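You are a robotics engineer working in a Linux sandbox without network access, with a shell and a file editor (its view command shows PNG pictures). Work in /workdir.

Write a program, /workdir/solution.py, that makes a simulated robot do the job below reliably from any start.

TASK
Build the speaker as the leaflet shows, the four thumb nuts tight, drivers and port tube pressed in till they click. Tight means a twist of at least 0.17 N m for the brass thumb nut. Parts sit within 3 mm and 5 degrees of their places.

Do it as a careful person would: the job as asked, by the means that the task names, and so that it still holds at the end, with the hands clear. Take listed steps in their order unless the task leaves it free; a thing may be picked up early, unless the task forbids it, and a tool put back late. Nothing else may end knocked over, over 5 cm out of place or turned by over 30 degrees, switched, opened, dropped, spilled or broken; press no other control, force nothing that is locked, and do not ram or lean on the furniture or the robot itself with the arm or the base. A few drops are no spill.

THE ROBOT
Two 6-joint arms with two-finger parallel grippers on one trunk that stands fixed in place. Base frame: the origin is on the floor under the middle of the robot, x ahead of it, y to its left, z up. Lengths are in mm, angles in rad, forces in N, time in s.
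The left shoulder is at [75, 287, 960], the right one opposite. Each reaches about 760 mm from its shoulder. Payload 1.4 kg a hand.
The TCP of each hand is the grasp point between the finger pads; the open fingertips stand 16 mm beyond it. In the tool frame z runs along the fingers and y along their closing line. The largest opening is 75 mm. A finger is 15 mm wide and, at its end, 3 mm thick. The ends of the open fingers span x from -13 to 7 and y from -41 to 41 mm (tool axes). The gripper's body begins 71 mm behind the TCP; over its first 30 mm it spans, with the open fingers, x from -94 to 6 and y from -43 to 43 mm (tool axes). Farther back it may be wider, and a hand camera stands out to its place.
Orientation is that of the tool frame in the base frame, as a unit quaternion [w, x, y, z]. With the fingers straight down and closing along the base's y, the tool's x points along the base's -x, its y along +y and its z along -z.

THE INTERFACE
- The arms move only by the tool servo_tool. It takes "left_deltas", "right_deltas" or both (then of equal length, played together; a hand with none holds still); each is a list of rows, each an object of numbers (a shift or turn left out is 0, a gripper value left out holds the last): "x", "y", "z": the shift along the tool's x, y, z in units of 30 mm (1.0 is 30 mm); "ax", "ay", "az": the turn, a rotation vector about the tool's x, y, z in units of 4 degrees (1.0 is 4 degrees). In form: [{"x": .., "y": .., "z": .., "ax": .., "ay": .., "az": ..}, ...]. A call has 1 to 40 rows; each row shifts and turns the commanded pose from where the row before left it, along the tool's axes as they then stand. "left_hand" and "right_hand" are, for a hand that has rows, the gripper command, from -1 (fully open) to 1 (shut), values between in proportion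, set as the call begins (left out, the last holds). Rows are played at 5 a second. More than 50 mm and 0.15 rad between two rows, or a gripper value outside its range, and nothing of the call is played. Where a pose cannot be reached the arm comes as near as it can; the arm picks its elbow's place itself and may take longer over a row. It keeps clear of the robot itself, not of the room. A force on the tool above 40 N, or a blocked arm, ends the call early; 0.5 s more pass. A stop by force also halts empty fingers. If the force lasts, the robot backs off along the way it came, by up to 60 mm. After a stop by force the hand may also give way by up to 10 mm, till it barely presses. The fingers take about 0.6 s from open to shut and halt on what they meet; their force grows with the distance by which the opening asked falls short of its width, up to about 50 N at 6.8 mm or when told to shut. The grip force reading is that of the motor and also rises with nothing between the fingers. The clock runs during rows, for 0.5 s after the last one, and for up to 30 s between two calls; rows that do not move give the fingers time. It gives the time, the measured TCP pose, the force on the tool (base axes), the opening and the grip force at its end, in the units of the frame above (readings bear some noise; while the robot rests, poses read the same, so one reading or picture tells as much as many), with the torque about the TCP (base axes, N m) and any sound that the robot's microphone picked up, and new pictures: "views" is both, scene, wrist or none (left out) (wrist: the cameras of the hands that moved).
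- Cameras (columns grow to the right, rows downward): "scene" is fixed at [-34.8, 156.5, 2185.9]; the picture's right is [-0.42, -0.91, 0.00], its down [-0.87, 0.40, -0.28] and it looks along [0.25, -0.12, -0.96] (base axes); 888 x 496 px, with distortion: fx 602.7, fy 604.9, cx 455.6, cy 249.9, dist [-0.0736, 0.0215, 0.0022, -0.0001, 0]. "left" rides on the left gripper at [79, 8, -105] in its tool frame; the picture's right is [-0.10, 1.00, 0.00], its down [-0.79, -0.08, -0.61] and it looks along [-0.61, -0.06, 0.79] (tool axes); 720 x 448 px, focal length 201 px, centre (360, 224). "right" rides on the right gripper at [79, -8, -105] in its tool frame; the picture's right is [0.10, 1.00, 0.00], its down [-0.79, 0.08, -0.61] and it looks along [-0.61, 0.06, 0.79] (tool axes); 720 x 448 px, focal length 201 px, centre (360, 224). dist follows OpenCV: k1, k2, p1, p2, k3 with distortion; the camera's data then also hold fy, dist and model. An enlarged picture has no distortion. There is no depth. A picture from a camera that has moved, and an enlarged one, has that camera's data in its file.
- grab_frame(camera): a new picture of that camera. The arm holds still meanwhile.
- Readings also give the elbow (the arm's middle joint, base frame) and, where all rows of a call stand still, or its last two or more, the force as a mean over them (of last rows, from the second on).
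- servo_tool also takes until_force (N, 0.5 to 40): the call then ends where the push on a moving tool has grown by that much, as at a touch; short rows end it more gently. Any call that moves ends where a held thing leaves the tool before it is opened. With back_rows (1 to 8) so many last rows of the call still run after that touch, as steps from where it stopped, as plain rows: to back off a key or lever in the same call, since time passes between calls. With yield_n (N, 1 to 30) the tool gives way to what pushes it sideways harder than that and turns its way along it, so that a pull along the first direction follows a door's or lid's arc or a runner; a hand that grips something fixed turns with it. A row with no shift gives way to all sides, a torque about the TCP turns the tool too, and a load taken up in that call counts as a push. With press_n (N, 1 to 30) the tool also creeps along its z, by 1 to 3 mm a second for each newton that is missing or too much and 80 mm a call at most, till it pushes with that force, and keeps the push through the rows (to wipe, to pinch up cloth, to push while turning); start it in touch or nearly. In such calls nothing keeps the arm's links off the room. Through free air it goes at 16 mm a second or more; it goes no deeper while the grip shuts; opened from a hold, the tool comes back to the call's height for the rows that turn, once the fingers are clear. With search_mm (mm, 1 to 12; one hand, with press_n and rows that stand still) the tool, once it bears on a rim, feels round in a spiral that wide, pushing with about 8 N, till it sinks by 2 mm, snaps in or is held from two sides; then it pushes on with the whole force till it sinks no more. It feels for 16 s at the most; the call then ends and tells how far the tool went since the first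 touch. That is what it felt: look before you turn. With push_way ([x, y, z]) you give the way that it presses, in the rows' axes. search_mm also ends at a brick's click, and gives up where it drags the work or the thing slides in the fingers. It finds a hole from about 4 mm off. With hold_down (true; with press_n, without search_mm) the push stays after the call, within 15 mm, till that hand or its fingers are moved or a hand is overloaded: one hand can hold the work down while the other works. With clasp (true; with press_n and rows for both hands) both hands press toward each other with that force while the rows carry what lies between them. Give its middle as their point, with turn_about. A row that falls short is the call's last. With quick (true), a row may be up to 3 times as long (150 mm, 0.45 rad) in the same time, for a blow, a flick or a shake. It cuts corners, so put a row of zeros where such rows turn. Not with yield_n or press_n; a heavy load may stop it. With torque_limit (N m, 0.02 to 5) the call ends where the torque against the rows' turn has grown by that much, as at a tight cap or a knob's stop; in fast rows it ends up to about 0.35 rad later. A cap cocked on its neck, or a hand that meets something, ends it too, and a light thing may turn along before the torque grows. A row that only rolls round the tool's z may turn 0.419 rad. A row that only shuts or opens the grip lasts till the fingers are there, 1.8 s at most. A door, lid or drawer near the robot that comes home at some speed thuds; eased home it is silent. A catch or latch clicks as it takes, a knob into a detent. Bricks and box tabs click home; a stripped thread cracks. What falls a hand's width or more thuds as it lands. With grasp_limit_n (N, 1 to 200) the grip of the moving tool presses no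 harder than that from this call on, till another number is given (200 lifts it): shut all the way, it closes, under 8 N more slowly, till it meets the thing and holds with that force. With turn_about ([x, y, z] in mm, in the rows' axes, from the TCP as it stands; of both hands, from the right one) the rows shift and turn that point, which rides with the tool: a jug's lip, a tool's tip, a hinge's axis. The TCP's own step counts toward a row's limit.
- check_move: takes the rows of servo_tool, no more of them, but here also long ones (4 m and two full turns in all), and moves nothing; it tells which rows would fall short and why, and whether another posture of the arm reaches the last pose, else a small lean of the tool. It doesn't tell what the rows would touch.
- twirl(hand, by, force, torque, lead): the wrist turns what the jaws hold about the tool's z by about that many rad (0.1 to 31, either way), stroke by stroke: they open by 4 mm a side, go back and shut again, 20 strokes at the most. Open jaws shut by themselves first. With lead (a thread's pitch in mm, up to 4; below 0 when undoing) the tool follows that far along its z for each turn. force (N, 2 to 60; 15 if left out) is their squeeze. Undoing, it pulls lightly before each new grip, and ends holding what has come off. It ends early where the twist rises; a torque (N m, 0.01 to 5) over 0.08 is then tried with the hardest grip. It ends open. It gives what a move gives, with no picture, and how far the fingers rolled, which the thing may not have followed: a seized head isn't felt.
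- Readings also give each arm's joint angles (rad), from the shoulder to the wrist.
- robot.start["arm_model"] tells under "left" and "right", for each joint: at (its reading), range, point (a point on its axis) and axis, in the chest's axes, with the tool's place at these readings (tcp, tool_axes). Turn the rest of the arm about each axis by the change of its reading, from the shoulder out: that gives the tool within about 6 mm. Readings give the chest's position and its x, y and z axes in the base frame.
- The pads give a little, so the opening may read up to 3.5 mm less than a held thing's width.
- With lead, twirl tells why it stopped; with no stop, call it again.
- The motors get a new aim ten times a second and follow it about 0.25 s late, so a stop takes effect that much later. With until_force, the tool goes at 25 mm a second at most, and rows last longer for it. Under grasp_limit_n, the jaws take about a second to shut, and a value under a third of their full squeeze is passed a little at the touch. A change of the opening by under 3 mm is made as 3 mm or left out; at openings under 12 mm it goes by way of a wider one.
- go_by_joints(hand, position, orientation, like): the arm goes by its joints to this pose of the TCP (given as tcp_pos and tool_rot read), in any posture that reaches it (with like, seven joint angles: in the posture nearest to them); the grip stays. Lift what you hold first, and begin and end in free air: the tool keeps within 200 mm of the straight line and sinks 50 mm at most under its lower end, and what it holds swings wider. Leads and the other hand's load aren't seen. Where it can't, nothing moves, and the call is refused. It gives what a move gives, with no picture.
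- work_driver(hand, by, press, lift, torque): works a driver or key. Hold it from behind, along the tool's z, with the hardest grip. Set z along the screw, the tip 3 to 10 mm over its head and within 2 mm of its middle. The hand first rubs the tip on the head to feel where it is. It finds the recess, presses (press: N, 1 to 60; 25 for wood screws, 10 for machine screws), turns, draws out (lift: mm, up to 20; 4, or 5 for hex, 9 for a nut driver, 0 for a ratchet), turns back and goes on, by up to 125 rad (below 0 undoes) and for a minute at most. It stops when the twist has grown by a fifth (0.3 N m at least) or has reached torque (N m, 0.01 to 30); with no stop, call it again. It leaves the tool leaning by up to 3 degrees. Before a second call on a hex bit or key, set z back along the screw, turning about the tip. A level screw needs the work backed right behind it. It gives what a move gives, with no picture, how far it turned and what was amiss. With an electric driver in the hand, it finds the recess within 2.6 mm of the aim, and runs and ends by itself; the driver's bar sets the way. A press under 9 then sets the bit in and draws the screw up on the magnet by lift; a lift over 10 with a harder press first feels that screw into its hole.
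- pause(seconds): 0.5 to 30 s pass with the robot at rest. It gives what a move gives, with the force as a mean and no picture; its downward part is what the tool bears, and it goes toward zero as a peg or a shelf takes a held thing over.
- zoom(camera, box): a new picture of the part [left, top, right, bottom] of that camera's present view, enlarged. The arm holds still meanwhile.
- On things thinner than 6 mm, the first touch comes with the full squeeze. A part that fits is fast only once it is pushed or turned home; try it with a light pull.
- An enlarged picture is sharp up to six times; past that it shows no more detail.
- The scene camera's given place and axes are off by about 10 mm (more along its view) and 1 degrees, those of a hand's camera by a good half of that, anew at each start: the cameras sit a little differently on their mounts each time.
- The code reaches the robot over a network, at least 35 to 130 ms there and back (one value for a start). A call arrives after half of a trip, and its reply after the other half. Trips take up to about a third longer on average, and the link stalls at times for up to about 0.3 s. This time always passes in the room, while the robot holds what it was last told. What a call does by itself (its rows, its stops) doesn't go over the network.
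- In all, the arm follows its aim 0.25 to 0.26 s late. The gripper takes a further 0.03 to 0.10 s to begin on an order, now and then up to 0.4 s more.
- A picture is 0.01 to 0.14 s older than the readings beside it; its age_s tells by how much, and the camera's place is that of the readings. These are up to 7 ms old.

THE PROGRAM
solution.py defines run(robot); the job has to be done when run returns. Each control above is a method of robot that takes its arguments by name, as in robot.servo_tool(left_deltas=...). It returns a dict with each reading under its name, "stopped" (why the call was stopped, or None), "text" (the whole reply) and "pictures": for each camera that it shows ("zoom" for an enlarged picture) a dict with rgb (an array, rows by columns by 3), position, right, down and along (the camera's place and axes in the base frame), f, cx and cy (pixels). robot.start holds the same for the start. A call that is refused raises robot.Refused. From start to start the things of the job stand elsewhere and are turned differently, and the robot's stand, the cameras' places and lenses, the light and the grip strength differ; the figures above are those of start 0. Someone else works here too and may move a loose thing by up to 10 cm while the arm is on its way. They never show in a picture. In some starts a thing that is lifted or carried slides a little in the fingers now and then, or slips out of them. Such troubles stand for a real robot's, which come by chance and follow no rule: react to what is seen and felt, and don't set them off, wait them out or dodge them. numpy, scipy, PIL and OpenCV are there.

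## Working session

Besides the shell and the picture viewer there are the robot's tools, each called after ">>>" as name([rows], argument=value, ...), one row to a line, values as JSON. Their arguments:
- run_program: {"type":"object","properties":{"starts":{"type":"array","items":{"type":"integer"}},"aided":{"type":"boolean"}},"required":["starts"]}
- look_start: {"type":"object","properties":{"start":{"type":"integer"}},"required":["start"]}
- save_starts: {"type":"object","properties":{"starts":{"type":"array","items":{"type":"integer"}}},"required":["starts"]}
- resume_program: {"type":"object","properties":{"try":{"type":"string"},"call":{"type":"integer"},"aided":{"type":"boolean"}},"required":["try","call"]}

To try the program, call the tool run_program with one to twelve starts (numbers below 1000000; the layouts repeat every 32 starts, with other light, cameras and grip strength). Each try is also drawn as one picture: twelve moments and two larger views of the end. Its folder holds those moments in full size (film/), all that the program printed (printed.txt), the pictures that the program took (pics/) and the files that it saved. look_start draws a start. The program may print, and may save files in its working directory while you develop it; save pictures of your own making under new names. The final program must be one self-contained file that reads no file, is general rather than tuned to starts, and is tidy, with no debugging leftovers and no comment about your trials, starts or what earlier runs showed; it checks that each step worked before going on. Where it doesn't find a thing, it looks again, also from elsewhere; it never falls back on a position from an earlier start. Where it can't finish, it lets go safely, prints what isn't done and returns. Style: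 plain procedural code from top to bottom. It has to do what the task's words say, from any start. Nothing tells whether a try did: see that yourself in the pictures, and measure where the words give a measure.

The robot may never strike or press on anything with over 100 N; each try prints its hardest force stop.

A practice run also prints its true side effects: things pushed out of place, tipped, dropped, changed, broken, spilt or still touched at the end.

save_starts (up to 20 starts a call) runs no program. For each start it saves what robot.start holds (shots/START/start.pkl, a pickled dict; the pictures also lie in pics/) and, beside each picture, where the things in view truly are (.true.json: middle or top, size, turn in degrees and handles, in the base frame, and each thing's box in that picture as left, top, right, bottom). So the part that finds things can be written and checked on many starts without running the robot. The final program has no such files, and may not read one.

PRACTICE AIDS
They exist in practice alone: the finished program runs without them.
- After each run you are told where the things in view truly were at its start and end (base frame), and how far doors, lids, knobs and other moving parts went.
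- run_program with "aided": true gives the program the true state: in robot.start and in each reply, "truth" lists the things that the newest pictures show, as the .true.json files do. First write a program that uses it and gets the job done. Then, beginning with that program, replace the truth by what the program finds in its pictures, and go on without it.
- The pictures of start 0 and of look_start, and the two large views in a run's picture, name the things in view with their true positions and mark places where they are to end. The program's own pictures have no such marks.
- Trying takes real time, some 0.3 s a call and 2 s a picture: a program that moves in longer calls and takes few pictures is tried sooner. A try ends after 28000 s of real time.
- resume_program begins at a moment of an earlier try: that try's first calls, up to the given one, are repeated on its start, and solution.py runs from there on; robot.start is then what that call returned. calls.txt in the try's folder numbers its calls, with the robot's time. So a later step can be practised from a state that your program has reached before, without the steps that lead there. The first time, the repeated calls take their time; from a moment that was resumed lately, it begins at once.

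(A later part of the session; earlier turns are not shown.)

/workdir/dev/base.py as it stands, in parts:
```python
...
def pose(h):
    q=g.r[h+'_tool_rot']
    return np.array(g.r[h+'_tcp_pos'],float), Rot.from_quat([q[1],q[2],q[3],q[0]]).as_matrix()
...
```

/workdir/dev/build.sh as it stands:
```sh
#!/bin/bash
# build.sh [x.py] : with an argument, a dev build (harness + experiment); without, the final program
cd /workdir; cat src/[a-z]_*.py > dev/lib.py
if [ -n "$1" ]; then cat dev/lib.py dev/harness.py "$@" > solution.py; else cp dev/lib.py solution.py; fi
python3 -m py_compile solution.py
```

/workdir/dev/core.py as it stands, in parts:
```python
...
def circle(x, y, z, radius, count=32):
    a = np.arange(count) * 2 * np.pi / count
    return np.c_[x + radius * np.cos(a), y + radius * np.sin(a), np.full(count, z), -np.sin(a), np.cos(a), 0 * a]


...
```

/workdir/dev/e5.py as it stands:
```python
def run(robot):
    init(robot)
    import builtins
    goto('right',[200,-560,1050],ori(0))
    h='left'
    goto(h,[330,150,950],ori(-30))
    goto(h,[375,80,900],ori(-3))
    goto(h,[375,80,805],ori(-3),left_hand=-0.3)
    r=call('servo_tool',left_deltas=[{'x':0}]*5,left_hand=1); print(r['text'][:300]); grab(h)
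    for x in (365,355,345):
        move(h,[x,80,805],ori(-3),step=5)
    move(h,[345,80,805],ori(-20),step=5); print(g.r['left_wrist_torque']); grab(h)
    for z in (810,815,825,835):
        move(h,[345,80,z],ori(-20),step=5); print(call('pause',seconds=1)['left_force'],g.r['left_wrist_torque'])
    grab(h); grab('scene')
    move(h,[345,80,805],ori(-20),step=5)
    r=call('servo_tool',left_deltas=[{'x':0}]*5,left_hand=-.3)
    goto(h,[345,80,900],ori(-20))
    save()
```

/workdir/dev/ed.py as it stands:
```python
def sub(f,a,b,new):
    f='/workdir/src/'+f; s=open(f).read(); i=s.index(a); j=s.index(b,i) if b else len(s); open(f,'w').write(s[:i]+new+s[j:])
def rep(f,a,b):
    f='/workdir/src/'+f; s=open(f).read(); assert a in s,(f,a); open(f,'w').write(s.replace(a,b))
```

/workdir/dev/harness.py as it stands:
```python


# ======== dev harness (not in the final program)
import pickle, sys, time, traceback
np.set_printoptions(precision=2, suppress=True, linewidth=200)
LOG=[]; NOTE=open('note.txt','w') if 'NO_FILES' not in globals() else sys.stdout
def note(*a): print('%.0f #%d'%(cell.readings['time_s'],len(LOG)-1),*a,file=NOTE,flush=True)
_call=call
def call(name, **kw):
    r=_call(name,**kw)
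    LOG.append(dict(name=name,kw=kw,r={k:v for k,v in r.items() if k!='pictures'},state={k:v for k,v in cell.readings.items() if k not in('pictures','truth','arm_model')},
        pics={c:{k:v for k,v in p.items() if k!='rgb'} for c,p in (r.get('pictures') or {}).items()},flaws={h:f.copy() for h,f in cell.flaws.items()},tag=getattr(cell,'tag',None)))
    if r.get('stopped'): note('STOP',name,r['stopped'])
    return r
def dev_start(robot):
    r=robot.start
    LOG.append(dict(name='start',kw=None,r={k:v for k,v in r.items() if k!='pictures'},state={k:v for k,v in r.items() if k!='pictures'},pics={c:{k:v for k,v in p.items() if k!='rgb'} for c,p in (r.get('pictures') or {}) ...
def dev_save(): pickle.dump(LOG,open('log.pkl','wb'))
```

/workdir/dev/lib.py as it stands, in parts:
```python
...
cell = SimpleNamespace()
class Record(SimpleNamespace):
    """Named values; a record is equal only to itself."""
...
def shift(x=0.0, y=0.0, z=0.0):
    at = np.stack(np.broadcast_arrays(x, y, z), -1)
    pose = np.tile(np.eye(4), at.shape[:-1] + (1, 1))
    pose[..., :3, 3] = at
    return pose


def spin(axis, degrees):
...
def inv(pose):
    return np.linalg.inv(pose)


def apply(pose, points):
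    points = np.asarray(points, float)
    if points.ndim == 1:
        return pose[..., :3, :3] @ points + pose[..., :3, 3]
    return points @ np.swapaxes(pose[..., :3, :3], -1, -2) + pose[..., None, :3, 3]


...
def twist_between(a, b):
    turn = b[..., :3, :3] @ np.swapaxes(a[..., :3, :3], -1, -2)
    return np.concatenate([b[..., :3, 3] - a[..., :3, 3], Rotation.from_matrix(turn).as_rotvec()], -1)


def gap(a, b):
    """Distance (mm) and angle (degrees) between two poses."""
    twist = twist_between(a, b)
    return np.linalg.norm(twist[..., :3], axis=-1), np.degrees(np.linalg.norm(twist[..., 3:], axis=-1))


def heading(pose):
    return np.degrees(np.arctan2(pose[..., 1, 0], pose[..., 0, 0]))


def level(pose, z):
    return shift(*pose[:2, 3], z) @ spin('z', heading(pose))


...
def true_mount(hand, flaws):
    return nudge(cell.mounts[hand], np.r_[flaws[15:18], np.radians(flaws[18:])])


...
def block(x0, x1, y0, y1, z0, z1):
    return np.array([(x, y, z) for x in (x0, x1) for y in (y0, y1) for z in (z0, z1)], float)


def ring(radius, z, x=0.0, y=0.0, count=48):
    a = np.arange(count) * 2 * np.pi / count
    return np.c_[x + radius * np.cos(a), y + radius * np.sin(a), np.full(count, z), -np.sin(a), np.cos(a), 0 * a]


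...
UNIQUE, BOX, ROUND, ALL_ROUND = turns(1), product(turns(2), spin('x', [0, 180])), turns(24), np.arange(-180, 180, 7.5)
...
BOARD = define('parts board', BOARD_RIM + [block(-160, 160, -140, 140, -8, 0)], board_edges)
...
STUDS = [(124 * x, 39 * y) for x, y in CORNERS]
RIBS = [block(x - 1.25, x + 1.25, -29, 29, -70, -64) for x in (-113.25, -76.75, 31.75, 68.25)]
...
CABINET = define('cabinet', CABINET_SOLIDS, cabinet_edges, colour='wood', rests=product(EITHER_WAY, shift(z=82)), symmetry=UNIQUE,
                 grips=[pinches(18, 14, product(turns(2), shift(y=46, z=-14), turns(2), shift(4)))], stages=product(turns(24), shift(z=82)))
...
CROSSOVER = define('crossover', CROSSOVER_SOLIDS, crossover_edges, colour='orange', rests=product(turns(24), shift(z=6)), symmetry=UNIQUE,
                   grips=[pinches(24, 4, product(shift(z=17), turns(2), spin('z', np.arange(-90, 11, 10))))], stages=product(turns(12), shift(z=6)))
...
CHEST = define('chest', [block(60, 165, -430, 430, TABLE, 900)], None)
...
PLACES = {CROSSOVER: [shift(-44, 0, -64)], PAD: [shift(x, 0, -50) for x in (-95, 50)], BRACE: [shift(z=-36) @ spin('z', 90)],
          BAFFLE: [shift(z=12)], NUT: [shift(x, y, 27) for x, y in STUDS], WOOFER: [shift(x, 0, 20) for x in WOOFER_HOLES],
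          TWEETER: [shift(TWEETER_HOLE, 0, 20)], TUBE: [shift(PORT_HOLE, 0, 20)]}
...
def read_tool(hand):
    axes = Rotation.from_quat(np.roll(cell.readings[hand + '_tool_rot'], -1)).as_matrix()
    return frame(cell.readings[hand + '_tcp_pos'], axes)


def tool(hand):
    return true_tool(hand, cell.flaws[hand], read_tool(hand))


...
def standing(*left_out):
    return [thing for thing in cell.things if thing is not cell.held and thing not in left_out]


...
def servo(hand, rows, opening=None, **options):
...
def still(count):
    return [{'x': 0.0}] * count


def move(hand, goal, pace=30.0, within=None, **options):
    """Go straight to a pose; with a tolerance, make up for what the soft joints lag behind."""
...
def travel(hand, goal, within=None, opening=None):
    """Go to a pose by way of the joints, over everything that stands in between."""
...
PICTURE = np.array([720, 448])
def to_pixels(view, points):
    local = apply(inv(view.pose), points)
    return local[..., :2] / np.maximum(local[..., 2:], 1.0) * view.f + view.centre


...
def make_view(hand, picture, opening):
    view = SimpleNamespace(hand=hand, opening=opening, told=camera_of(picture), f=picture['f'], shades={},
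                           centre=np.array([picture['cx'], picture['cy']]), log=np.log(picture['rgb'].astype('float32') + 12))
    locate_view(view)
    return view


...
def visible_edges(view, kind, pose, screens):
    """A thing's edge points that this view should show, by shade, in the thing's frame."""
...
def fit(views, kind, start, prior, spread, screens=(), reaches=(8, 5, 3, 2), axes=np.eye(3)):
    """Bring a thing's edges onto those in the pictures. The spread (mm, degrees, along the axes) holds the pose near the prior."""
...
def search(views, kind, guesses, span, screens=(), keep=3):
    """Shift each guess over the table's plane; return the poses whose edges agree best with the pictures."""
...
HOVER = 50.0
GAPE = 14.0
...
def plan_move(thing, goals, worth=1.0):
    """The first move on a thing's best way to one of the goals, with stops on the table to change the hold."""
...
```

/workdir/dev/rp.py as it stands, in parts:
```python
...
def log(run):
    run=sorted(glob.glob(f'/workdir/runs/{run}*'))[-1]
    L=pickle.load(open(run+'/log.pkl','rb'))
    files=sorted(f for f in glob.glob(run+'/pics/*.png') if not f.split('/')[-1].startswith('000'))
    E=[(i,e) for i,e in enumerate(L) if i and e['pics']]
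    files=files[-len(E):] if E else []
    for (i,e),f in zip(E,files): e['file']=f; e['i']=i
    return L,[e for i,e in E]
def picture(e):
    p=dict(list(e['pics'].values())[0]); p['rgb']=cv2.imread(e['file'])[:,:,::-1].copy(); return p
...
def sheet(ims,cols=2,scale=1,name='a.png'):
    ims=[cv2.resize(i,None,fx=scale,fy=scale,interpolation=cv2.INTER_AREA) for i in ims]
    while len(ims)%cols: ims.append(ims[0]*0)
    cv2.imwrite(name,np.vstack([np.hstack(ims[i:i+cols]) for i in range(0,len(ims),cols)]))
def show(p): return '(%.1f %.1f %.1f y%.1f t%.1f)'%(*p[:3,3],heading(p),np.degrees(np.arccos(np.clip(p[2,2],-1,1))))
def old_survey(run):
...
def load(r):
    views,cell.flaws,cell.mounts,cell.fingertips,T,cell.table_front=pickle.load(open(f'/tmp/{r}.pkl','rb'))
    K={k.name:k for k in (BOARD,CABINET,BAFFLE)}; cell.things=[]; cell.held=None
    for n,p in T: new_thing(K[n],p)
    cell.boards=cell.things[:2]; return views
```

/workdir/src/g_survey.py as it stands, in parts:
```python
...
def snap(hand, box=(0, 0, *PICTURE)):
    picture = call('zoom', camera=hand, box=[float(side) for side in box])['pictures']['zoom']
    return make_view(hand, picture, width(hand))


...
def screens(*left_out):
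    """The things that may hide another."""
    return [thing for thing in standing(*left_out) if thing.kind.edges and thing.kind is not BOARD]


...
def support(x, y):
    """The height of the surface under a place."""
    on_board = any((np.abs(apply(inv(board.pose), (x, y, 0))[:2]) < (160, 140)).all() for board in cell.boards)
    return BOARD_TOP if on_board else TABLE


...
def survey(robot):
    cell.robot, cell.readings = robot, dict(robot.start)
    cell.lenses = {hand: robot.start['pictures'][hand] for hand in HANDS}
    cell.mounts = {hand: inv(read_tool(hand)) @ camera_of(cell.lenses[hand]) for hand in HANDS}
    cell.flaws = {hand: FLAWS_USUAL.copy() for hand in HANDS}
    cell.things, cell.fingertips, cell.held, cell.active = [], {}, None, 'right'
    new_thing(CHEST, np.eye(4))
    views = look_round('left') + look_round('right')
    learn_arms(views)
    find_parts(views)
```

```bash
cd /workdir/dev && cat > ../src/i_handling.py <<'E'
# ---------------------------------------------------------------- looking closely, taking and setting down

def look(hand, points, margin=8.0):
    """An enlarged picture of these points and what lies round them."""
    lens = cell.lenses[hand]
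    mount = true_mount(hand, cell.flaws[hand])
    wide = SimpleNamespace(pose=tool(hand) @ mount, f=lens['f'], centre=np.array([lens['cx'], lens['cy']]))
    pixels = np.clip(to_pixels(wide, np.vstack([points + offset for offset in block(*[-margin, margin] * 2, 0, 0)])), 0, PICTURE)
    size = PICTURE * np.clip((np.ptp(pixels, axis=0) / PICTURE).max(), 1 / 6, 1)
    corner = np.clip((pixels.min(0) + pixels.max(0) - size) / 2, 0, PICTURE - size)
    view = snap(hand, (*corner, *(corner + size)))
    view.tool = view.pose @ inv(mount)
    if cell.held:
        cell.held.pose = view.tool @ cell.in_hand
    return view


def corners(thing):
    return apply(thing.pose, np.vstack(thing.kind.solids))


def refit(view, thing, span, spread, axes=np.eye(3)):
    """The best fit of a thing near where it is thought to be."""
    others = screens(thing)
    turn = [0] if thing.kind.symmetry is ROUND or span < 4 else [-spread[5] / 2, 0, spread[5] / 2]
    guesses = [thing.pose, *search([view], thing.kind, thing.pose @ spin('z', turn), span, others, 1)]
    fits = [fit([view], thing.kind, guess, thing.pose, spread, others, axes=axes) for guess in guesses]
    return max(fits, key=lambda found: found.count)


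def set_pose(thing, pose):
    """Note a thing's new pose; the cabinet takes along what is fitted to it."""
    if thing is cell.cabinet:
        for part in cell.things:
            if part.fitted:
                part.pose = pose @ inv(thing.pose) @ part.pose
    thing.pose = pose


def check(hand, thing):
    """Look at a standing thing and correct its pose. Tells whether it is there."""
    view = look(hand, corners(thing), 12)
    found = refit(view, thing, 10, [8, 8, 3, 6, 6, 6])
    upright = level(found.pose, support(*found.pose[:2, 3]) + thing.kind.rests[0][2, 3])
    if found.share > 0.5 and np.all(np.less(gap(found.pose, upright), 4)):
        found = fit([view], thing.kind, found.pose, upright, [8, 8, 0.4, 0.3, 0.3, 6], screens(thing), (5, 3, 2))
    if found.share > 0.5:
        set_pose(thing, found.pose)
    return found.share > 0.5


def check_hold(hand):
    """Look at the held thing and correct its pose in the hand. Tells whether it is there."""
    view = look(hand, apply(tool(hand) @ cell.in_hand, np.vstack(cell.held.kind.solids)))
    found = refit(view, cell.held, 3, [2, 0.5, 2, 1.5, 3, 1.5], view.tool[:3, :3])
    if found.share > 0.45:
        cell.held.pose, cell.in_hand = found.pose, inv(view.tool) @ found.pose
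    return found.share > 0.45


def take(thing, plan, force):
    hand = plan.hand
    thing.pose = thing.pose @ plan.relabel
    travel(hand, shift(z=HOVER) @ thing.pose @ plan.grasp, opening=plan.span + GAPE)
    if not check(hand, thing):
        return False
    goal = thing.pose @ plan.grasp
    move(hand, shift(z=22) @ goal, within=2)
    move(hand, goal, pace=5, within=1.2, until_force=7)
    servo(hand, still(6), 0, grasp_limit_n=force)
    cell.held, cell.in_hand = thing, inv(tool(hand)) @ thing.pose
    cell.in_hand[1, 3] = inv(plan.grasp)[1, 3]
    move(hand, shift(z=HOVER) @ goal, pace=12)
    return check_hold(hand)


def let_go(hand, opening, rise=HOVER):
    servo(hand, still(4), opening)
    cell.held.pose, cell.held = tool(hand) @ cell.in_hand, None
    move(hand, shift(z=rise) @ tool(hand), pace=12)


E
python3 - <<'E'
from ed import *
rep('g_survey.py',"for thing in standing(*left_out) if thing.kind.edges and thing.kind is not BOARD]","for thing in cell.things if thing not in left_out and thing.kind not in (BOARD, CHEST)]")
E
cat >> harness.py <<'E'
def show(p): return '(%.1f %.1f %.1f y%.1f t%.1f)'%(*p[:3,3],heading(p),np.degrees(np.arccos(np.clip(abs(p[2,2]),-1,1))))
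def diff(a,b):
    t=twist_between(a,b); return '[%.1f %.1f %.1f|%.1f %.1f %.1f]'%(*t[:3],*np.degrees(t[3:]))
def dev_draw(view,things,tag):
    im=np.ascontiguousarray((np.exp(view.log)-12).clip(0,255).astype('uint8')[:,:,::-1])
    cv2.drawContours(im,cv2.findContours(view.free,cv2.RETR_LIST,cv2.CHAIN_APPROX_NONE)[0],-1,(160,60,0),1)
    for t in things:
        for name,ed in visible_edges(view,t.kind,t.pose,screens(t)):
            for q in to_pixels(view,apply(t.pose,ed[:,:3])): cv2.circle(im,(int((q[0]-.5)*16),int((q[1]-.5)*16)),16,(0,255,0),-1,cv2.LINE_AA,4)
    cv2.putText(im,'%d %s'%(len(LOG)-1,tag),(5,20),0,0.6,(255,255,0),2); cv2.imwrite('ov_%03d.jpg'%(len(LOG)-1),im)
_look,_refit,_snap=look,refit,snap
def snap(*a,**k):
    cell.view=_snap(*a,**k); return cell.view
def refit(view,thing,*a,**k):
    f=_refit(view,thing,*a,**k); note('refit',thing.kind.name,'%.2f n%d'%(f.share,f.count),diff(thing.pose,f.pose)); return f
def _wrap(name):
    fn=globals()[name]
    def g(*a,**k):
        r=fn(*a,**k); ts=[t for t in (*a,cell.held) if isinstance(t,Record) and hasattr(t,'pose')]
        dev_draw(cell.view,ts,name); return r
    globals()[name]=g
for _n in ('check','check_hold'): _wrap(_n)
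def status(h,goal=None,tag=''):
    r=cell.readings; note(tag,'F',np.round(r[h+'_force'],1),'T',np.round(r[h+'_wrist_torque'],2),'w',r[h+'_width'],'g',r[h+'_grasp_force'],diff(goal,tool(h)) if goal is not None else '',r.get('sound') or '')
KINDS={k.name:k for k in list(globals().values()) if isinstance(k,Record) and hasattr(k,'solids')}
def checkpoint(tag):
    d={k:v for k,v in vars(cell).items() if k not in ('robot','things','boards','cabinet','held','view','lenses','readings')}
    d['lenses']={h:{k:v for k,v in l.items() if k!='rgb'} for h,l in cell.lenses.items()}
    d['readings']={k:v for k,v in cell.readings.items() if k not in('pictures','truth')}
    d['things']=[{**vars(t),'kind':t.kind.name} for t in cell.things]; d['heldi']=cell.things.index(cell.held) if cell.held else None
    pickle.dump(d,open('cp_%03d.pkl'%(len(LOG)-1),'wb')); note('CHECKPOINT',tag)
def restore(robot,d):
    vars(cell).update(d); cell.robot=robot; cell.things=[Record(**{**t,'kind':KINDS[t['kind']]}) for t in d['things']]
    cell.boards=[t for t in cell.things if t.kind is BOARD]; cell.cabinet=[t for t in cell.things if t.kind is CABINET][0]
    cell.held=cell.things[d['heldi']] if d['heldi'] is not None else None
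def dev_run(robot,body):
    dev_start(robot)
    try:
        if 'RESUME' in globals():
            import base64; d=pickle.loads(base64.b64decode(RESUME)); restore(robot,d); LOG.extend([LOG[0]]*RESUME_AT)
        else: survey(robot); checkpoint('survey')
        body()
    except Exception: print(traceback.format_exc()[-900:])
    finally: dev_save()
E
cat > res.sh <<'E'
#!/bin/bash
# res.sh RUN CALL x.py : dev build that restores the checkpoint of that run
cd /workdir; d=$(ls -d runs/$1* | tail -1); printf "RESUME='%s'\nRESUME_AT=%d\n" "$(base64 -w0 $d/cp_$(printf %03d $2).pkl)" $2 > /tmp/resume.py
dev/build.sh /tmp/resume.py "${@:3}"; echo $d
E
chmod +x res.sh; cat > ov.py <<'E'
import sys,glob,cv2,numpy as np
d=sorted(glob.glob(f'/workdir/runs/{sys.argv[1]}*'))[-1]; cols=int(sys.argv[2]); sc=float(sys.argv[3])
F=[f'{d}/ov_{int(n):03d}.jpg' for n in sys.argv[4:]] or sorted(glob.glob(d+'/ov_*.jpg'))
ims=[cv2.resize(cv2.imread(f),None,fx=sc,fy=sc,interpolation=cv2.INTER_AREA) for f in F]
while len(ims)%cols: ims.append(ims[0]*0)
cv2.imwrite('/workdir/dev/a.png',np.vstack([np.hstack(ims[i:i+cols]) for i in range(0,len(ims),cols)]))
E
cat > x2.py <<'E'
def look_cab(h,pts):
    view=look(h,apply(cell.cabinet.pose,pts)); c=cell.cabinet
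    f=refit(view,c,3,[4,4,1,0.3,0.3,2]); set_pose(c,f.pose); dev_draw(view,[c]+([cell.held] if cell.held else []),'cab')
def put(thing,place,force,entry):
    c=cell.cabinet
    p=plan_move(thing,(c.pose@place)[None]); h=p.hand; note('PLAN',thing.kind.name,h,p.span,'%.2f'%p.merit,p.final,show(p.goal@p.grasp))
    place=inv(c.pose)@p.goal
    ok=take(thing,p,force); status(h,tag='taken %s'%ok); note('inhand',diff(inv(p.grasp),cell.in_hand))
    goal=lambda z: shift(z=z)@c.pose@place@inv(cell.in_hand)
    travel(h,goal(entry+25)); check_hold(h); look_cab(h,block(-140,140,-55,55,-70,0))
    move(h,goal(entry),within=0.7); look_cab(h,block(-140,140,-55,55,-70,0)); status(h,goal(entry))
    return h,goal,p
def body():
    for t in cell.things: note(t.kind.name,show(t.pose))
    t=[t for t in cell.things if t.kind is CROSSOVER][0]
    h,goal,p=put(t,PLACES[CROSSOVER][0],25,75)
    move(h,goal(14),pace=8,within=0.6,until_force=7); status(h,goal(14)); check_hold(h); look_cab(h,block(-120,70,-55,55,-70,0)); checkpoint('xo')
    move(h,goal(12),pace=8,within=0.5,until_force=7); status(h,goal(12))
    for z in (8,4,0,-4,-8):
        move(h,goal(z),pace=4); status(h,goal(0),z)
    check_hold(h); let_go(h,p.span+5,85); t.fitted=True; check(h,t); note(show(inv(cell.cabinet.pose)@t.pose)); checkpoint('xo done')
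def run(robot): dev_run(robot,body)
E
./build.sh dev/x2.py
```

```text
(no output)
```

>>> run_program(starts=[17])

```text
start 17: the program ran to its end; ended at 133 s after 66 calls; force stops 1, the hardest at 40 N; side effects: none; picture: runs/013_start17/film.png
truly, at the start (base frame, mm): speaker cabinet middle [379.0, -23.0, 794.0], turned -79.0 degrees; crossover middle [402.0, 231.0, 768.0], turned -119.0 degrees; window brace middle [401.0, 381.0, 782.0], turned -90.0 degrees; damping pad middle [320.0, 309.0, 768.0], turned -102.0 degrees; damping pad middle [320.0, 236.0, 768.0], turned 0.0 degrees; speaker baffle middle [518.0, 295.0, 768.0], turned -90.0 degrees; woofer middle [554.0, -257.0, 768.0], turned 34.0 degrees; woofer middle [505.0, -367.0, 768.0], turned -102.0 degrees; tweeter middle [456.0, -297.0, 761.0], turned -86.0 degrees; port tube middle [358.0, -393.0, 765.0], turned -8.0 degrees; brass thumb nut middle [533.0, -150.0, 747.0], turned 40.0 degrees; brass thumb nut middle [367.0, -278.0, 755.0], turned -13.0 degrees; brass thumb nut middle [300.0, -290.0, 755.0], turned 170.0 degrees; brass thumb nut middle [574.0, -443.0, 755.0], turned 83.0 degrees; cabinet parts board middle [430.0, 295.0, 753.0], turned -90.0 degrees; purple plug middle [552.0, 464.0, 747.0], turned -90.0 degrees
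truly, at the end (base frame, mm): speaker cabinet middle [379.0, -23.0, 794.0], turned -79.0 degrees; crossover middle [367.0, -1.0, 776.0], turned -72.0 degrees; window brace middle [401.0, 381.0, 782.0], turned -90.0 degrees; damping pad middle [320.0, 309.0, 768.0], turned -102.0 degrees; damping pad middle [320.0, 236.0, 768.0], turned 0.0 degrees; speaker baffle middle [518.0, 295.0, 768.0], turned -90.0 degrees; woofer middle [554.0, -257.0, 768.0], turned 34.0 degrees; woofer middle [505.0, -367.0, 768.0], turned -102.0 degrees; tweeter middle [456.0, -297.0, 761.0], turned -86.0 degrees; port tube middle [358.0, -393.0, 765.0], turned -8.0 degrees; brass thumb nut middle [533.0, -150.0, 747.0], turned 40.0 degrees; brass thumb nut middle [367.0, -278.0, 755.0], turned -13.0 degrees; brass thumb nut middle [300.0, -290.0, 755.0], turned 170.0 degrees; brass thumb nut middle [574.0, -443.0, 755.0], turned 83.0 degrees; cabinet parts board middle [430.0, 295.0, 753.0], turned -90.0 degrees; speaker leaflet middle [750.0, -48.0, 873.0], turned -86.0 degrees
```

```bash
cd /workdir && cat runs/013*/note.txt | cut -c1-200; python3 dev/ov.py 013 2 1
```

```text
70 #30 CHECKPOINT survey
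70 #30 chest (0.0 0.0 0.0 y0.0 t0.0)
70 #30 parts board (423.0 306.0 748.0 y0.9 t0.0)
70 #30 parts board (453.1 -351.7 748.0 y1.2 t0.0)
70 #30 cabinet (380.3 -22.7 822.0 y-77.1 t0.0)
70 #30 baffle (511.5 307.5 774.0 y-89.0 t0.0)
70 #30 leaflet (654.9 -39.5 743.7 y5.0 t1.5)
70 #30 window brace (391.3 389.9 781.9 y90.8 t1.2)
70 #30 crossover (394.8 242.6 756.6 y-116.9 t6.9)
70 #30 damping pad (311.2 316.8 767.6 y79.2 t2.3)
70 #30 damping pad (313.8 243.8 767.5 y1.2 t3.1)
70 #30 woofer (558.5 -243.2 785.1 y-0.3 t5.0)
70 #30 woofer (511.7 -355.2 785.4 y-1.6 t3.6)
70 #30 port tube (341.0 -380.9 767.6 y168.3 t82.2)
70 #30 tweeter (462.4 -286.6 772.3 y-7.6 t2.7)
70 #30 thumb nut (373.0 -268.7 762.3 y3.0 t1.4)
70 #30 thumb nut (306.0 -282.7 760.6 y6.4 t2.2)
70 #30 thumb nut (583.6 -430.6 762.9 y3.2 t9.0)
70 #30 thumb nut (536.6 -138.1 749.3 y-137.3 t26.6)
70 #30 PLAN crossover left 24 0.79 True (369.8 23.0 786.6 y102.9 t14.0)
95 #33 refit crossover 0.67 n122 [-0.7 -1.2 0.0|2.3 0.9 -0.2]
103 #39 refit crossover 0.71 n94 [0.3 0.9 -0.1|-0.3 0.1 0.5]
103 #39 taken True F [ 4.9 -0.3 -2. ] T [ 0.    0.04 -0.02] w 23.0 g 21.4  
103 #39 inhand [0.9 -0.1 -0.7|-0.4 -0.2 -0.4]
108 #41 refit crossover 0.52 n69 [-0.2 -0.0 0.3|-0.7 0.2 -0.1]
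108 #42 refit cabinet 0.73 n232 [-2.5 -0.1 1.9|0.2 -0.1 -0.1]
110 #45 refit cabinet 0.80 n255 [-0.0 -0.1 0.1|0.0 -0.1 -0.1]
110 #45  F [-1.3  1.4 -1.3] T [-0.02 -0.05 -0.01] w 23.0 g 21.4 [-0.5 0.2 -0.4|-0.2 0.3 0.2] 
118 #50  F [ 3.5 -3.3 -1. ] T [ 0.01  0.03 -0.03] w 23.0 g 21.6 [-0.0 -0.5 0.4|0.0 0.1 -0.1] 
118 #51 refit crossover 0.72 n95 [0.2 0.5 -0.2|0.8 0.2 -0.0]
118 #52 refit cabinet 0.71 n194 [-0.5 0.1 0.6|-0.0 -0.0 0.0]
118 #52 CHECKPOINT xo
123 #57  F [-1.4  0.  -1.3] T [ 0.   -0.01  0.01] w 23.0 g 20.7 [-0.3 0.3 0.7|-0.2 -0.2 0.3] 
124 #58 8 F [-1.   1.8 -0.8] T [-0.02 -0.03  0.03] w 23.0 g 21.3 [1.0 -0.7 9.9|0.1 0.0 -0.2] 
125 #59 4 F [-0.4  0.8  2.1] T [0.01 0.01 0.03] w 23.0 g 21.3 [2.7 -2.6 9.3|-0.2 -0.3 -0.2] 
126 #60 0 F [ 2.  -2.   7.6] T [ 0.16  0.06 -0.02] w 23.0 g 21.0 [2.4 -2.7 8.7|-0.5 -0.5 -0.2] 
128 #61 -4 F [-0.6 -0.6 12.7] T [ 0.18  0.   -0.05] w 23.0 g 20.9 [2.4 -2.2 7.7|-0.8 -0.7 0.1] 
130 #62 -8 F [-3.   2.2 18.3] T [0.18 0.02 0.  ] w 23.0 g 21.4 [2.2 -2.4 6.5|-0.8 -0.7 0.1] 
130 #63 refit crossover 0.69 n91 [-0.1 0.3 0.2|0.6 0.8 -0.2]
131 #64 STOP servo_tool stopped in row 1 (left hand): the force on the tool passed its limit at 40 N (the readings are from after the stop); the commanded pose is now the measured one
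133 #66 refit crossover 0.26 n46 [-9.5 -11.6 -0.3|1.5 -0.0 -1.0]
133 #66 (-41.2 2.1 -65.0 y-0.1 t0.4)
133 #66 CHECKPOINT xo done
```

View /workdir/dev/a.png

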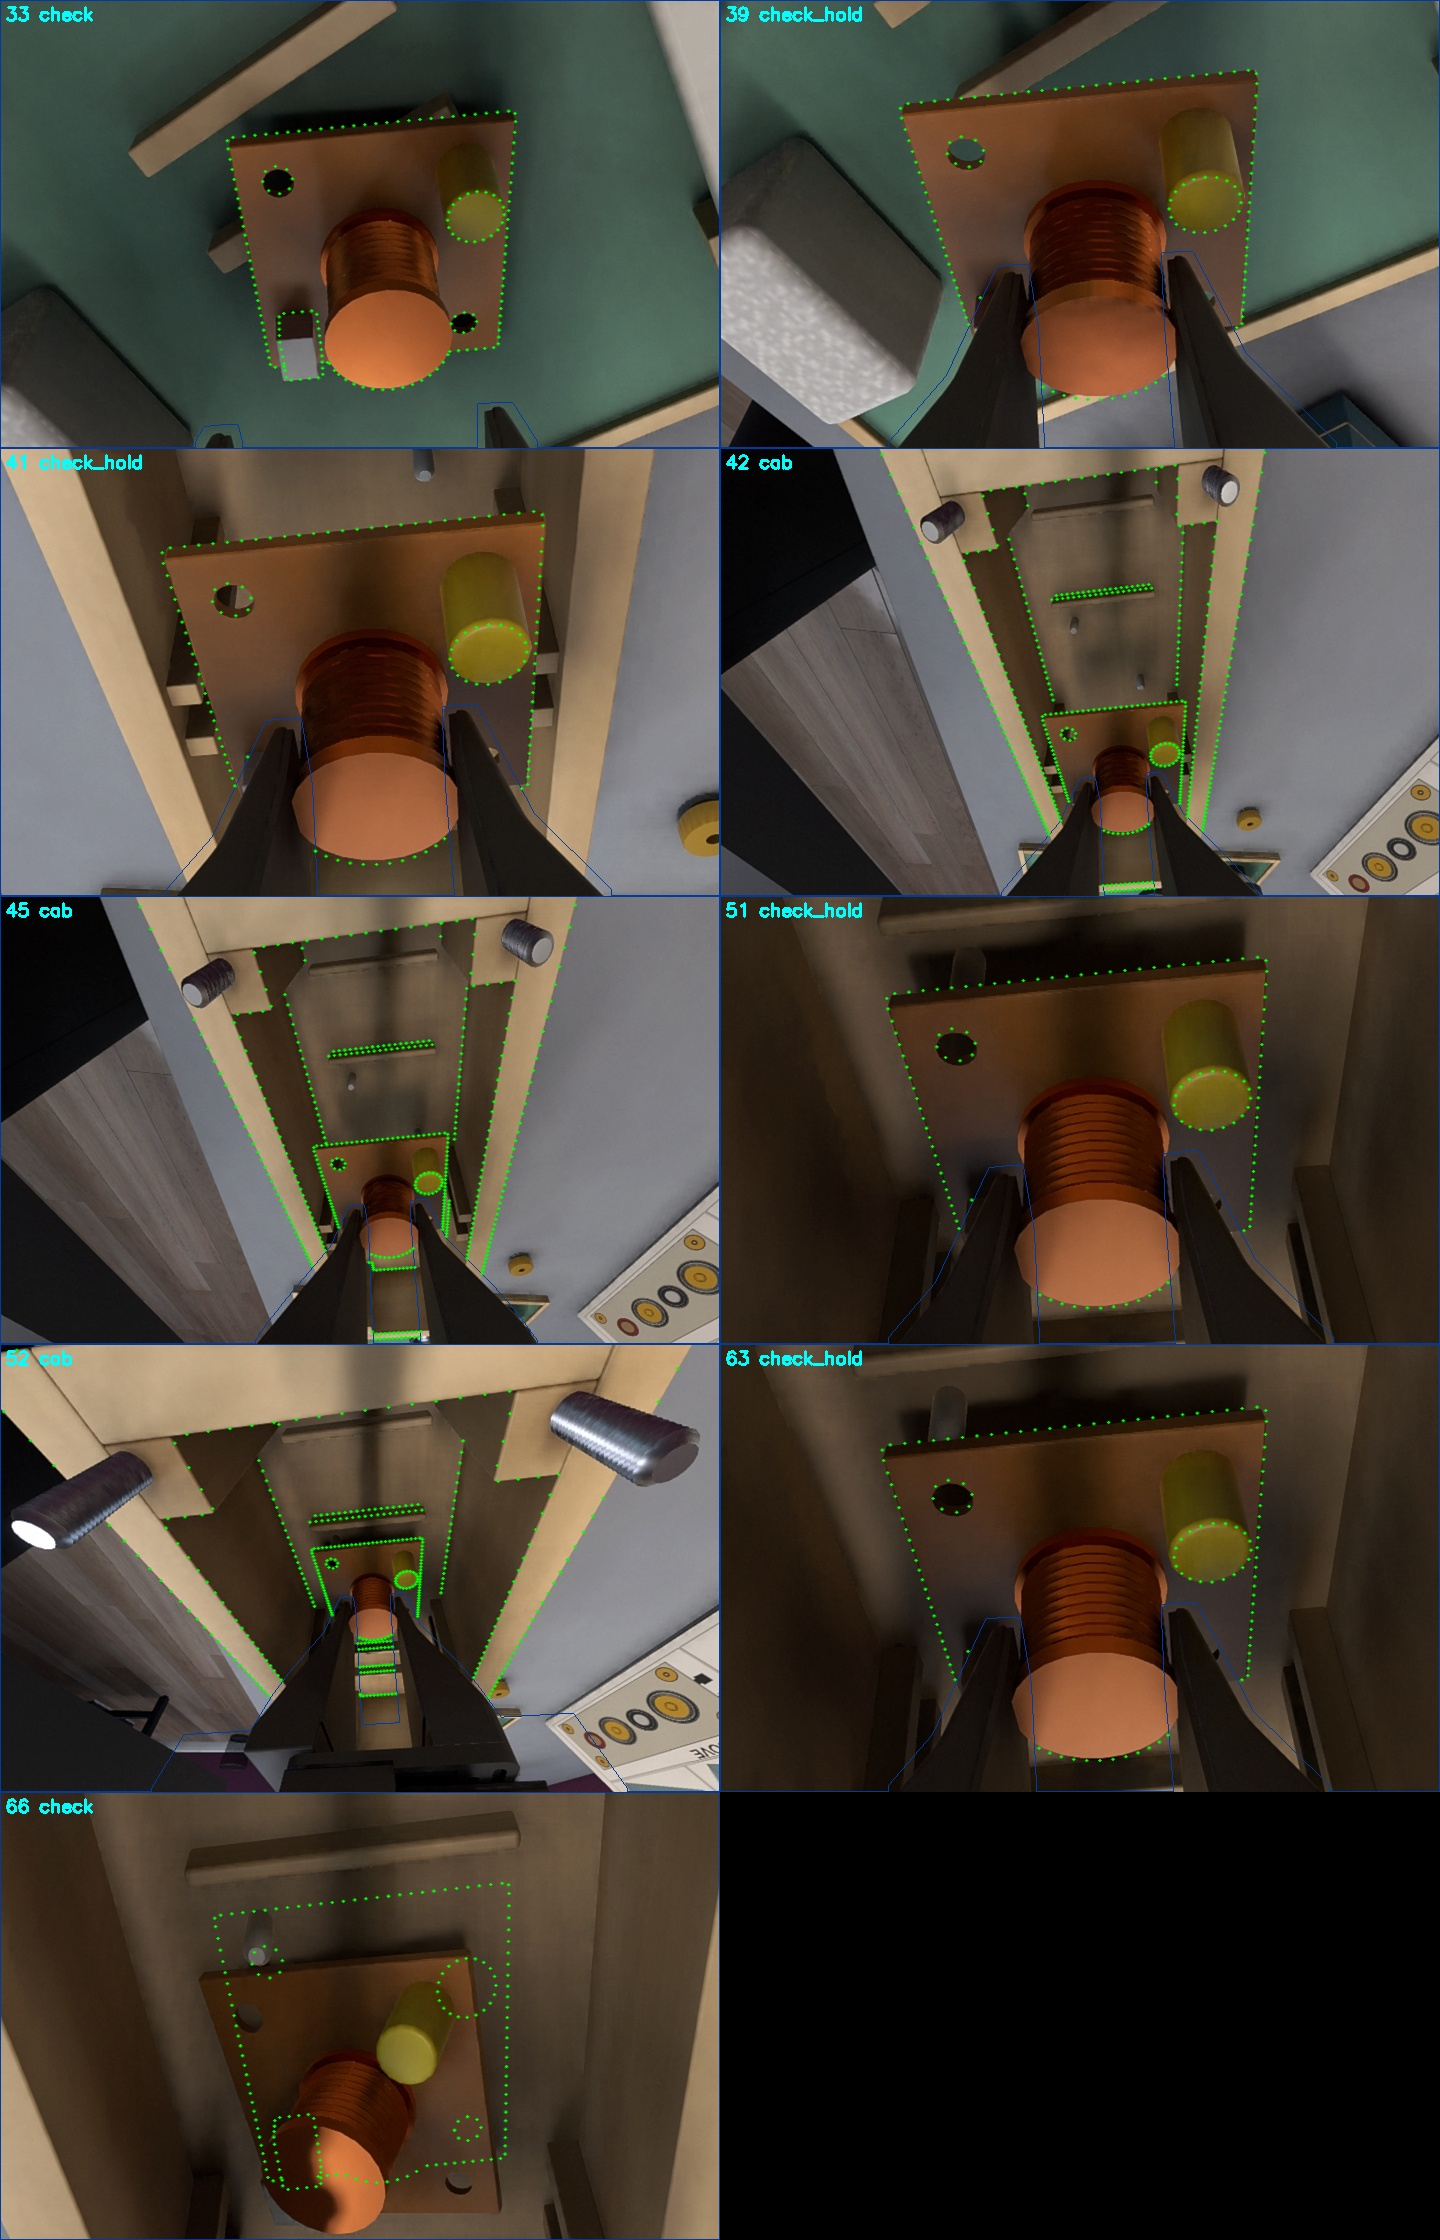

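```bash
cd /workdir/dev && cat > x3.py <<'E'
def look_cab(h,pts):
    view=look(h,apply(cell.cabinet.pose,pts)); c=cell.cabinet
    f=refit(view,c,3,[4,4,1,0.3,0.3,2]); set_pose(c,f.pose); dev_draw(view,[c]+([cell.held] if cell.held else []),'cab')
def down(h): return (-read_tool(h)[2,:3]).tolist()
def body():
    h='left'; c=cell.cabinet; t=cell.held
    goal=lambda z,x=0,y=0: shift(z=z)@c.pose@PLACES[CROSSOVER][0]@shift(x,y)@inv(cell.in_hand)
    for dx,dy in ((0,0),(2,1.5),(-2,1.5),(0,-2.5)):
        move(h,goal(14,dx,dy),pace=8,within=0.7); status(h,goal(0),'above')
        r=servo(h,still(3),press_n=7,search_mm=4,push_way=down(h)); status(h,goal(0),'search'); note(r['text'][:330].replace('\n',' '))
        check_hold(h)
        move(h,shift(z=20)@tool(h),pace=8); status(h,goal(0),'up')
def run(robot): dev_run(robot,body)
E
./res.sh 013 52 dev/x3.py
```

```text
runs/013_start17
```

>>> resume_program(try="runs/013_start17", call=52)

```text
start 17: the program ran to its end; ended at 215 s after 29 calls; force stops 0; side effects: crossover is still touched; picture: runs/014_start17/film.png
truly, at the start (base frame, mm): speaker cabinet middle [379.0, -23.0, 794.0], turned -79.0 degrees; crossover middle [402.0, 231.0, 768.0], turned -119.0 degrees; window brace middle [401.0, 381.0, 782.0], turned -90.0 degrees; damping pad middle [320.0, 309.0, 768.0], turned -102.0 degrees; damping pad middle [320.0, 236.0, 768.0], turned 0.0 degrees; speaker baffle middle [518.0, 295.0, 768.0], turned -90.0 degrees; woofer middle [554.0, -257.0, 768.0], turned 34.0 degrees; woofer middle [505.0, -367.0, 768.0], turned -102.0 degrees; tweeter middle [456.0, -297.0, 761.0], turned -86.0 degrees; port tube middle [358.0, -393.0, 765.0], turned -8.0 degrees; brass thumb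 nut middle [533.0, -150.0, 747.0], turned 40.0 degrees; brass thumb nut middle [367.0, -278.0, 755.0], turned -13.0 degrees; brass thumb nut middle [300.0, -290.0, 755.0], turned 170.0 degrees; brass thumb nut middle [574.0, -443.0, 755.0], turned 83.0 degrees; cabinet parts board middle [430.0, 295.0, 753.0], turned -90.0 degrees; purple plug middle [552.0, 464.0, 747.0], turned -90.0 degrees
truly, at the end (base frame, mm): speaker cabinet middle [379.0, -23.0, 794.0], turned -79.0 degrees; crossover middle [371.0, 5.0, 777.0], turned -70.0 degrees; window brace middle [401.0, 381.0, 782.0], turned -90.0 degrees; damping pad middle [320.0, 309.0, 768.0], turned -102.0 degrees; damping pad middle [320.0, 236.0, 768.0], turned 0.0 degrees; speaker baffle middle [518.0, 295.0, 768.0], turned -90.0 degrees; woofer middle [554.0, -257.0, 768.0], turned 34.0 degrees; woofer middle [505.0, -367.0, 768.0], turned -102.0 degrees; tweeter middle [456.0, -297.0, 761.0], turned -86.0 degrees; port tube middle [358.0, -393.0, 765.0], turned -8.0 degrees; brass thumb nut middle [533.0, -150.0, 747.0], turned 40.0 degrees; brass thumb nut middle [367.0, -278.0, 755.0], turned -13.0 degrees; brass thumb nut middle [300.0, -290.0, 755.0], turned 170.0 degrees; brass thumb nut middle [574.0, -443.0, 755.0], turned 83.0 degrees; cabinet parts board middle [430.0, 295.0, 753.0], turned -90.0 degrees; speaker leaflet middle [750.0, -48.0, 873.0], turned -86.0 degrees
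```

```bash
cd /workdir && cat runs/014*/note.txt | cut -c1-330; python3 dev/ov.py 014 2 0.6
```

```text
121 #55 above F [-3.4  1.8 -1.1] T [ 0.02 -0.03  0.01] w 23.0 g 21.2 [0.1 0.3 14.0|0.0 0.2 0.3] 
139 #56 search F [-1.1 -0.5  9.3] T [-0.1  -0.07 -0.05] w 23.0 g 21.5 [2.4 -1.1 7.0|-7.1 -3.9 -0.4] 
139 #56 time_s: 138.8 left_tcp_pos: [370.7, 2.2, 800.6] left_tool_rot: [0.179, 0.627, 0.747, -0.127] left_force: [-1.1, -0.5, 9.3] left_mean force: [-0.38, -0.55, 7.49] left_wrist_torque: [-0.1, -0.07, -0.05] left_width: 23.0 left_grasp_force: 21.5 left_joint angles: [0.731, 0.586, 0.0, 1.82, 0.361, 1.333, -0.621] left_elbow: [1
139 #57 refit crossover 0.39 n52 [0.2 0.4 0.2|2.8 2.6 0.5]
140 #58 up F [ 0.5 -1.2 -0.5] T [-0.08 -0.05 -0.04] w 23.0 g 21.0 [-0.4 5.4 8.5|-5.4 -3.0 -1.1] 
147 #63 above F [-0.9  2.7 -2.9] T [0.06 0.01 0.06] w 23.0 g 21.3 [-0.9 4.7 10.7|1.1 0.8 0.2] 
165 #64 search F [-4.7  2.8  9. ] T [0.18 0.15 0.14] w 22.8 g 24.7 [1.7 4.9 1.6|-2.2 0.5 0.4] 
165 #64 time_s: 164.7 left_tcp_pos: [369.7, 8.5, 793.9] left_tool_rot: [0.123, 0.625, 0.762, -0.118] left_force: [-4.7, 2.8, 9.0] left_mean force: [-2.03, 3.85, 7.61] left_wrist_torque: [0.18, 0.15, 0.14] left_width: 22.8 left_grasp_force: 24.7 left_joint angles: [0.728, 0.663, 0.0, 1.695, 0.525, 1.347, -0.618] left_elbow: [196.
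165 #65 refit crossover 0.21 n28 [-0.0 -0.9 -0.7|-0.2 -0.7 -0.2]
166 #66 up F [-1.9  1.3  0. ] T [0.01 0.   0.08] w 22.8 g 24.3 [3.3 5.6 3.9|-2.0 0.3 -0.8] 
170 #70 above F [ 1.3 -1.3 -1.6] T [ 0.03  0.02 -0.02] w 22.8 g 24.9 [0.9 1.6 13.9|0.0 -0.3 0.0] 
189 #71 search F [0.5 2.3 7.4] T [-0.11  0.3   0.02] w 22.8 g 24.9 [-0.2 1.3 1.9|-0.8 1.2 2.7] 
189 #71 time_s: 188.7 left_tcp_pos: [367.5, 5.0, 794.0] left_tool_rot: [0.111, 0.61, 0.776, -0.111] left_force: [0.5, 2.3, 7.4] left_mean force: [-1.29, 2.45, 7.77] left_wrist_torque: [-0.11, 0.3, 0.02] left_width: 22.8 left_grasp_force: 24.9 left_joint angles: [0.74, 0.682, 0.0, 1.658, 0.559, 1.367, -0.567] left_elbow: [197.9, 
189 #72 refit crossover 0.16 n20 [-0.1 -0.0 -1.2|-0.1 -0.1 0.5]
190 #73 up F [-1.5  0.4  0.3] T [-0.1   0.04  0.03] w 22.8 g 24.5 [-0.3 1.2 3.5|-0.7 1.1 2.4] 
195 #78 above F [ 2.3 -1.8 -1.9] T [ 0.    0.   -0.01] w 22.8 g 25.6 [-1.7 -2.9 15.8|-0.5 -0.3 -0.1] 
214 #79 search F [-1.3  2.3  8.4] T [-0.11  0.18  0.03] w 22.8 g 25.0 [0.7 -7.9 1.4|-1.8 0.0 2.1] 
214 #79 time_s: 213.8 left_tcp_pos: [368.1, -4.4, 793.9] left_tool_rot: [0.124, 0.614, 0.772, -0.112] left_force: [-1.3, 2.3, 8.4] left_mean force: [-0.88, 1.9, 7.59] left_wrist_torque: [-0.11, 0.18, 0.03] left_width: 22.8 left_grasp_force: 25.0 left_joint angles: [0.756, 0.684, 0.0, 1.658, 0.527, 1.372, -0.56] left_elbow: [196.
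214 #80 refit crossover 0.14 n18 [0.2 -1.0 -1.2|0.1 -0.3 0.3]
215 #81 up F [ 0.5 -0.6  1.1] T [-0.1   0.06  0.  ] w 22.8 g 25.1 [0.8 -7.5 2.7|-1.8 -0.1 2.0] 
```

View /workdir/dev/a.png

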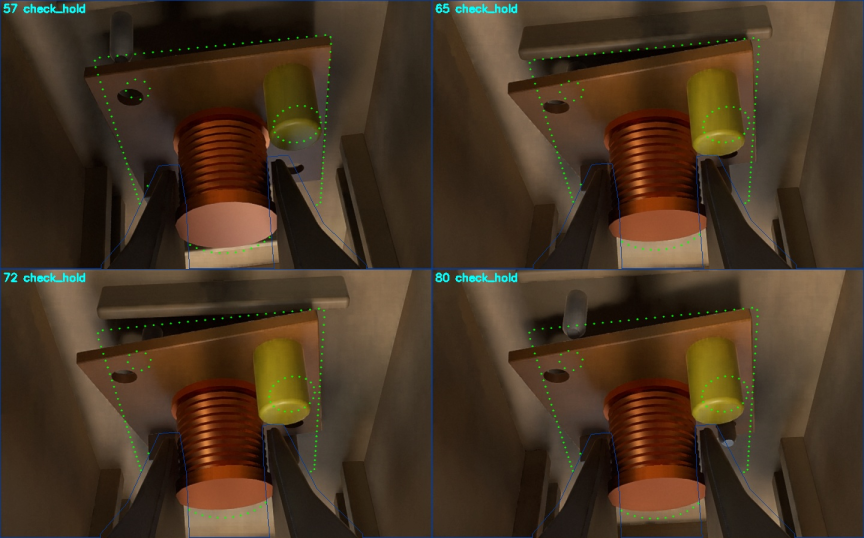

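```bash
cd /workdir/dev && cat >> rp.py <<'E'
def replay(run,i,opening=None):
    L,E=log(run); e=[e for e in E if e['i']==i][0]
    if 'flaws' in e: cell.flaws=e['flaws']
    h=e['kw']['camera']; return make_view(h,picture(e),e['state'][h+'_width'] if opening is None else opening)
KINDS={k.name:k for k in list(vars(lib).values()) if isinstance(k,Record) and hasattr(k,'solids')}
def restore(run,i):
    d=pickle.load(open(sorted(glob.glob(f'/workdir/runs/{run}*'))[-1]+'/cp_%03d.pkl'%i,'rb'))
    vars(cell).update(d); cell.things=[Record(**{**t,'kind':KINDS[t['kind']]}) for t in d['things']]
    cell.boards=[t for t in cell.things if t.kind is BOARD]; cell.cabinet=[t for t in cell.things if t.kind is CABINET][0]
    cell.held=cell.things[d['heldi']] if d['heldi'] is not None else None
def crop(view,pose,centre,half,pts,size=360,gain=1):
    q=to_pixels(view,apply(pose,np.array(centre,float))); s=size/2/(half*view.f/np.linalg.norm(view.pose[:3,3]-apply(pose,np.array(centre,float))))
    M=np.array([[s,0,size/2-(q[0]-.5)*s-.5],[0,s,size/2-(q[1]-.5)*s-.5]]); im=cv2.warpAffine(np.ascontiguousarray(((np.exp(view.log)-12)*gain).clip(0,255).astype('uint8')[:,:,::-1]),M,(size,size),flags=cv2.INTER_CUBIC)
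    for p in (to_pixels(view,apply(pose,pts[:,:3]))-q)*s+size/2-.5:
        if abs(p).max()<2000: cv2.circle(im,(int(p[0]*16),int(p[1]*16)),12,(0,255,0),-1,cv2.LINE_AA,4)
    return im
def wire(b,step=1.5):
    return np.vstack([np.linspace(p,q,int(np.linalg.norm(p-q)/step)+2) for i,p in enumerate(b) for q in b[:i] if (p!=q).sum()==1])
E
cat > t.py <<'E'
from rp import *
restore('013',52); c=cell.cabinet; ims=[]
pts=np.vstack([wire(r) for r in RIBS]+[ring(r,z,x,y,16)[:,:3] for x,y in ((-62,-18),(-26,18)) for r,z in ((2.25,-70),(1.5,-58))]+[ring(r,z,x,y,20)[:,:3] for x,y in STUDS for r,z in ((3,0),(2.3,27))])
for i in (42,45,52):
    v=replay('013',i); f=fit([v],CABINET,c.pose,c.pose,[5,5,5,2,2,2],[],(12,8,5,3,2)); print(i,twist_between(c.pose,f.pose)*[1,1,1,57,57,57],f.share,apply(inv(f.pose),v.pose[:3,3]))
    for ce,h in (((-70,-18,-64),20),((-113,15,-64),22),((-124,39,14),20),((-124,-39,14),20)): ims.append(crop(v,f.pose,ce,h,pts,300,1.5))
sheet(ims,4)
E
python3 t.py
```

```text
42 [ 0.49 -0.   -0.55  0.01  0.01  0.02] 0.6142343263213008 [-141.08   10.2   143.73]
45 [ 0.41 -0.11 -0.56  0.07 -0.13 -0.04] 0.6892497397058253 [-139.66    5.93  117.38]
52 [-0.09 -0.    0.03  0.01 -0.07 -0.02] 0.7088919692640125 [-138.01    5.91   57.06]
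```

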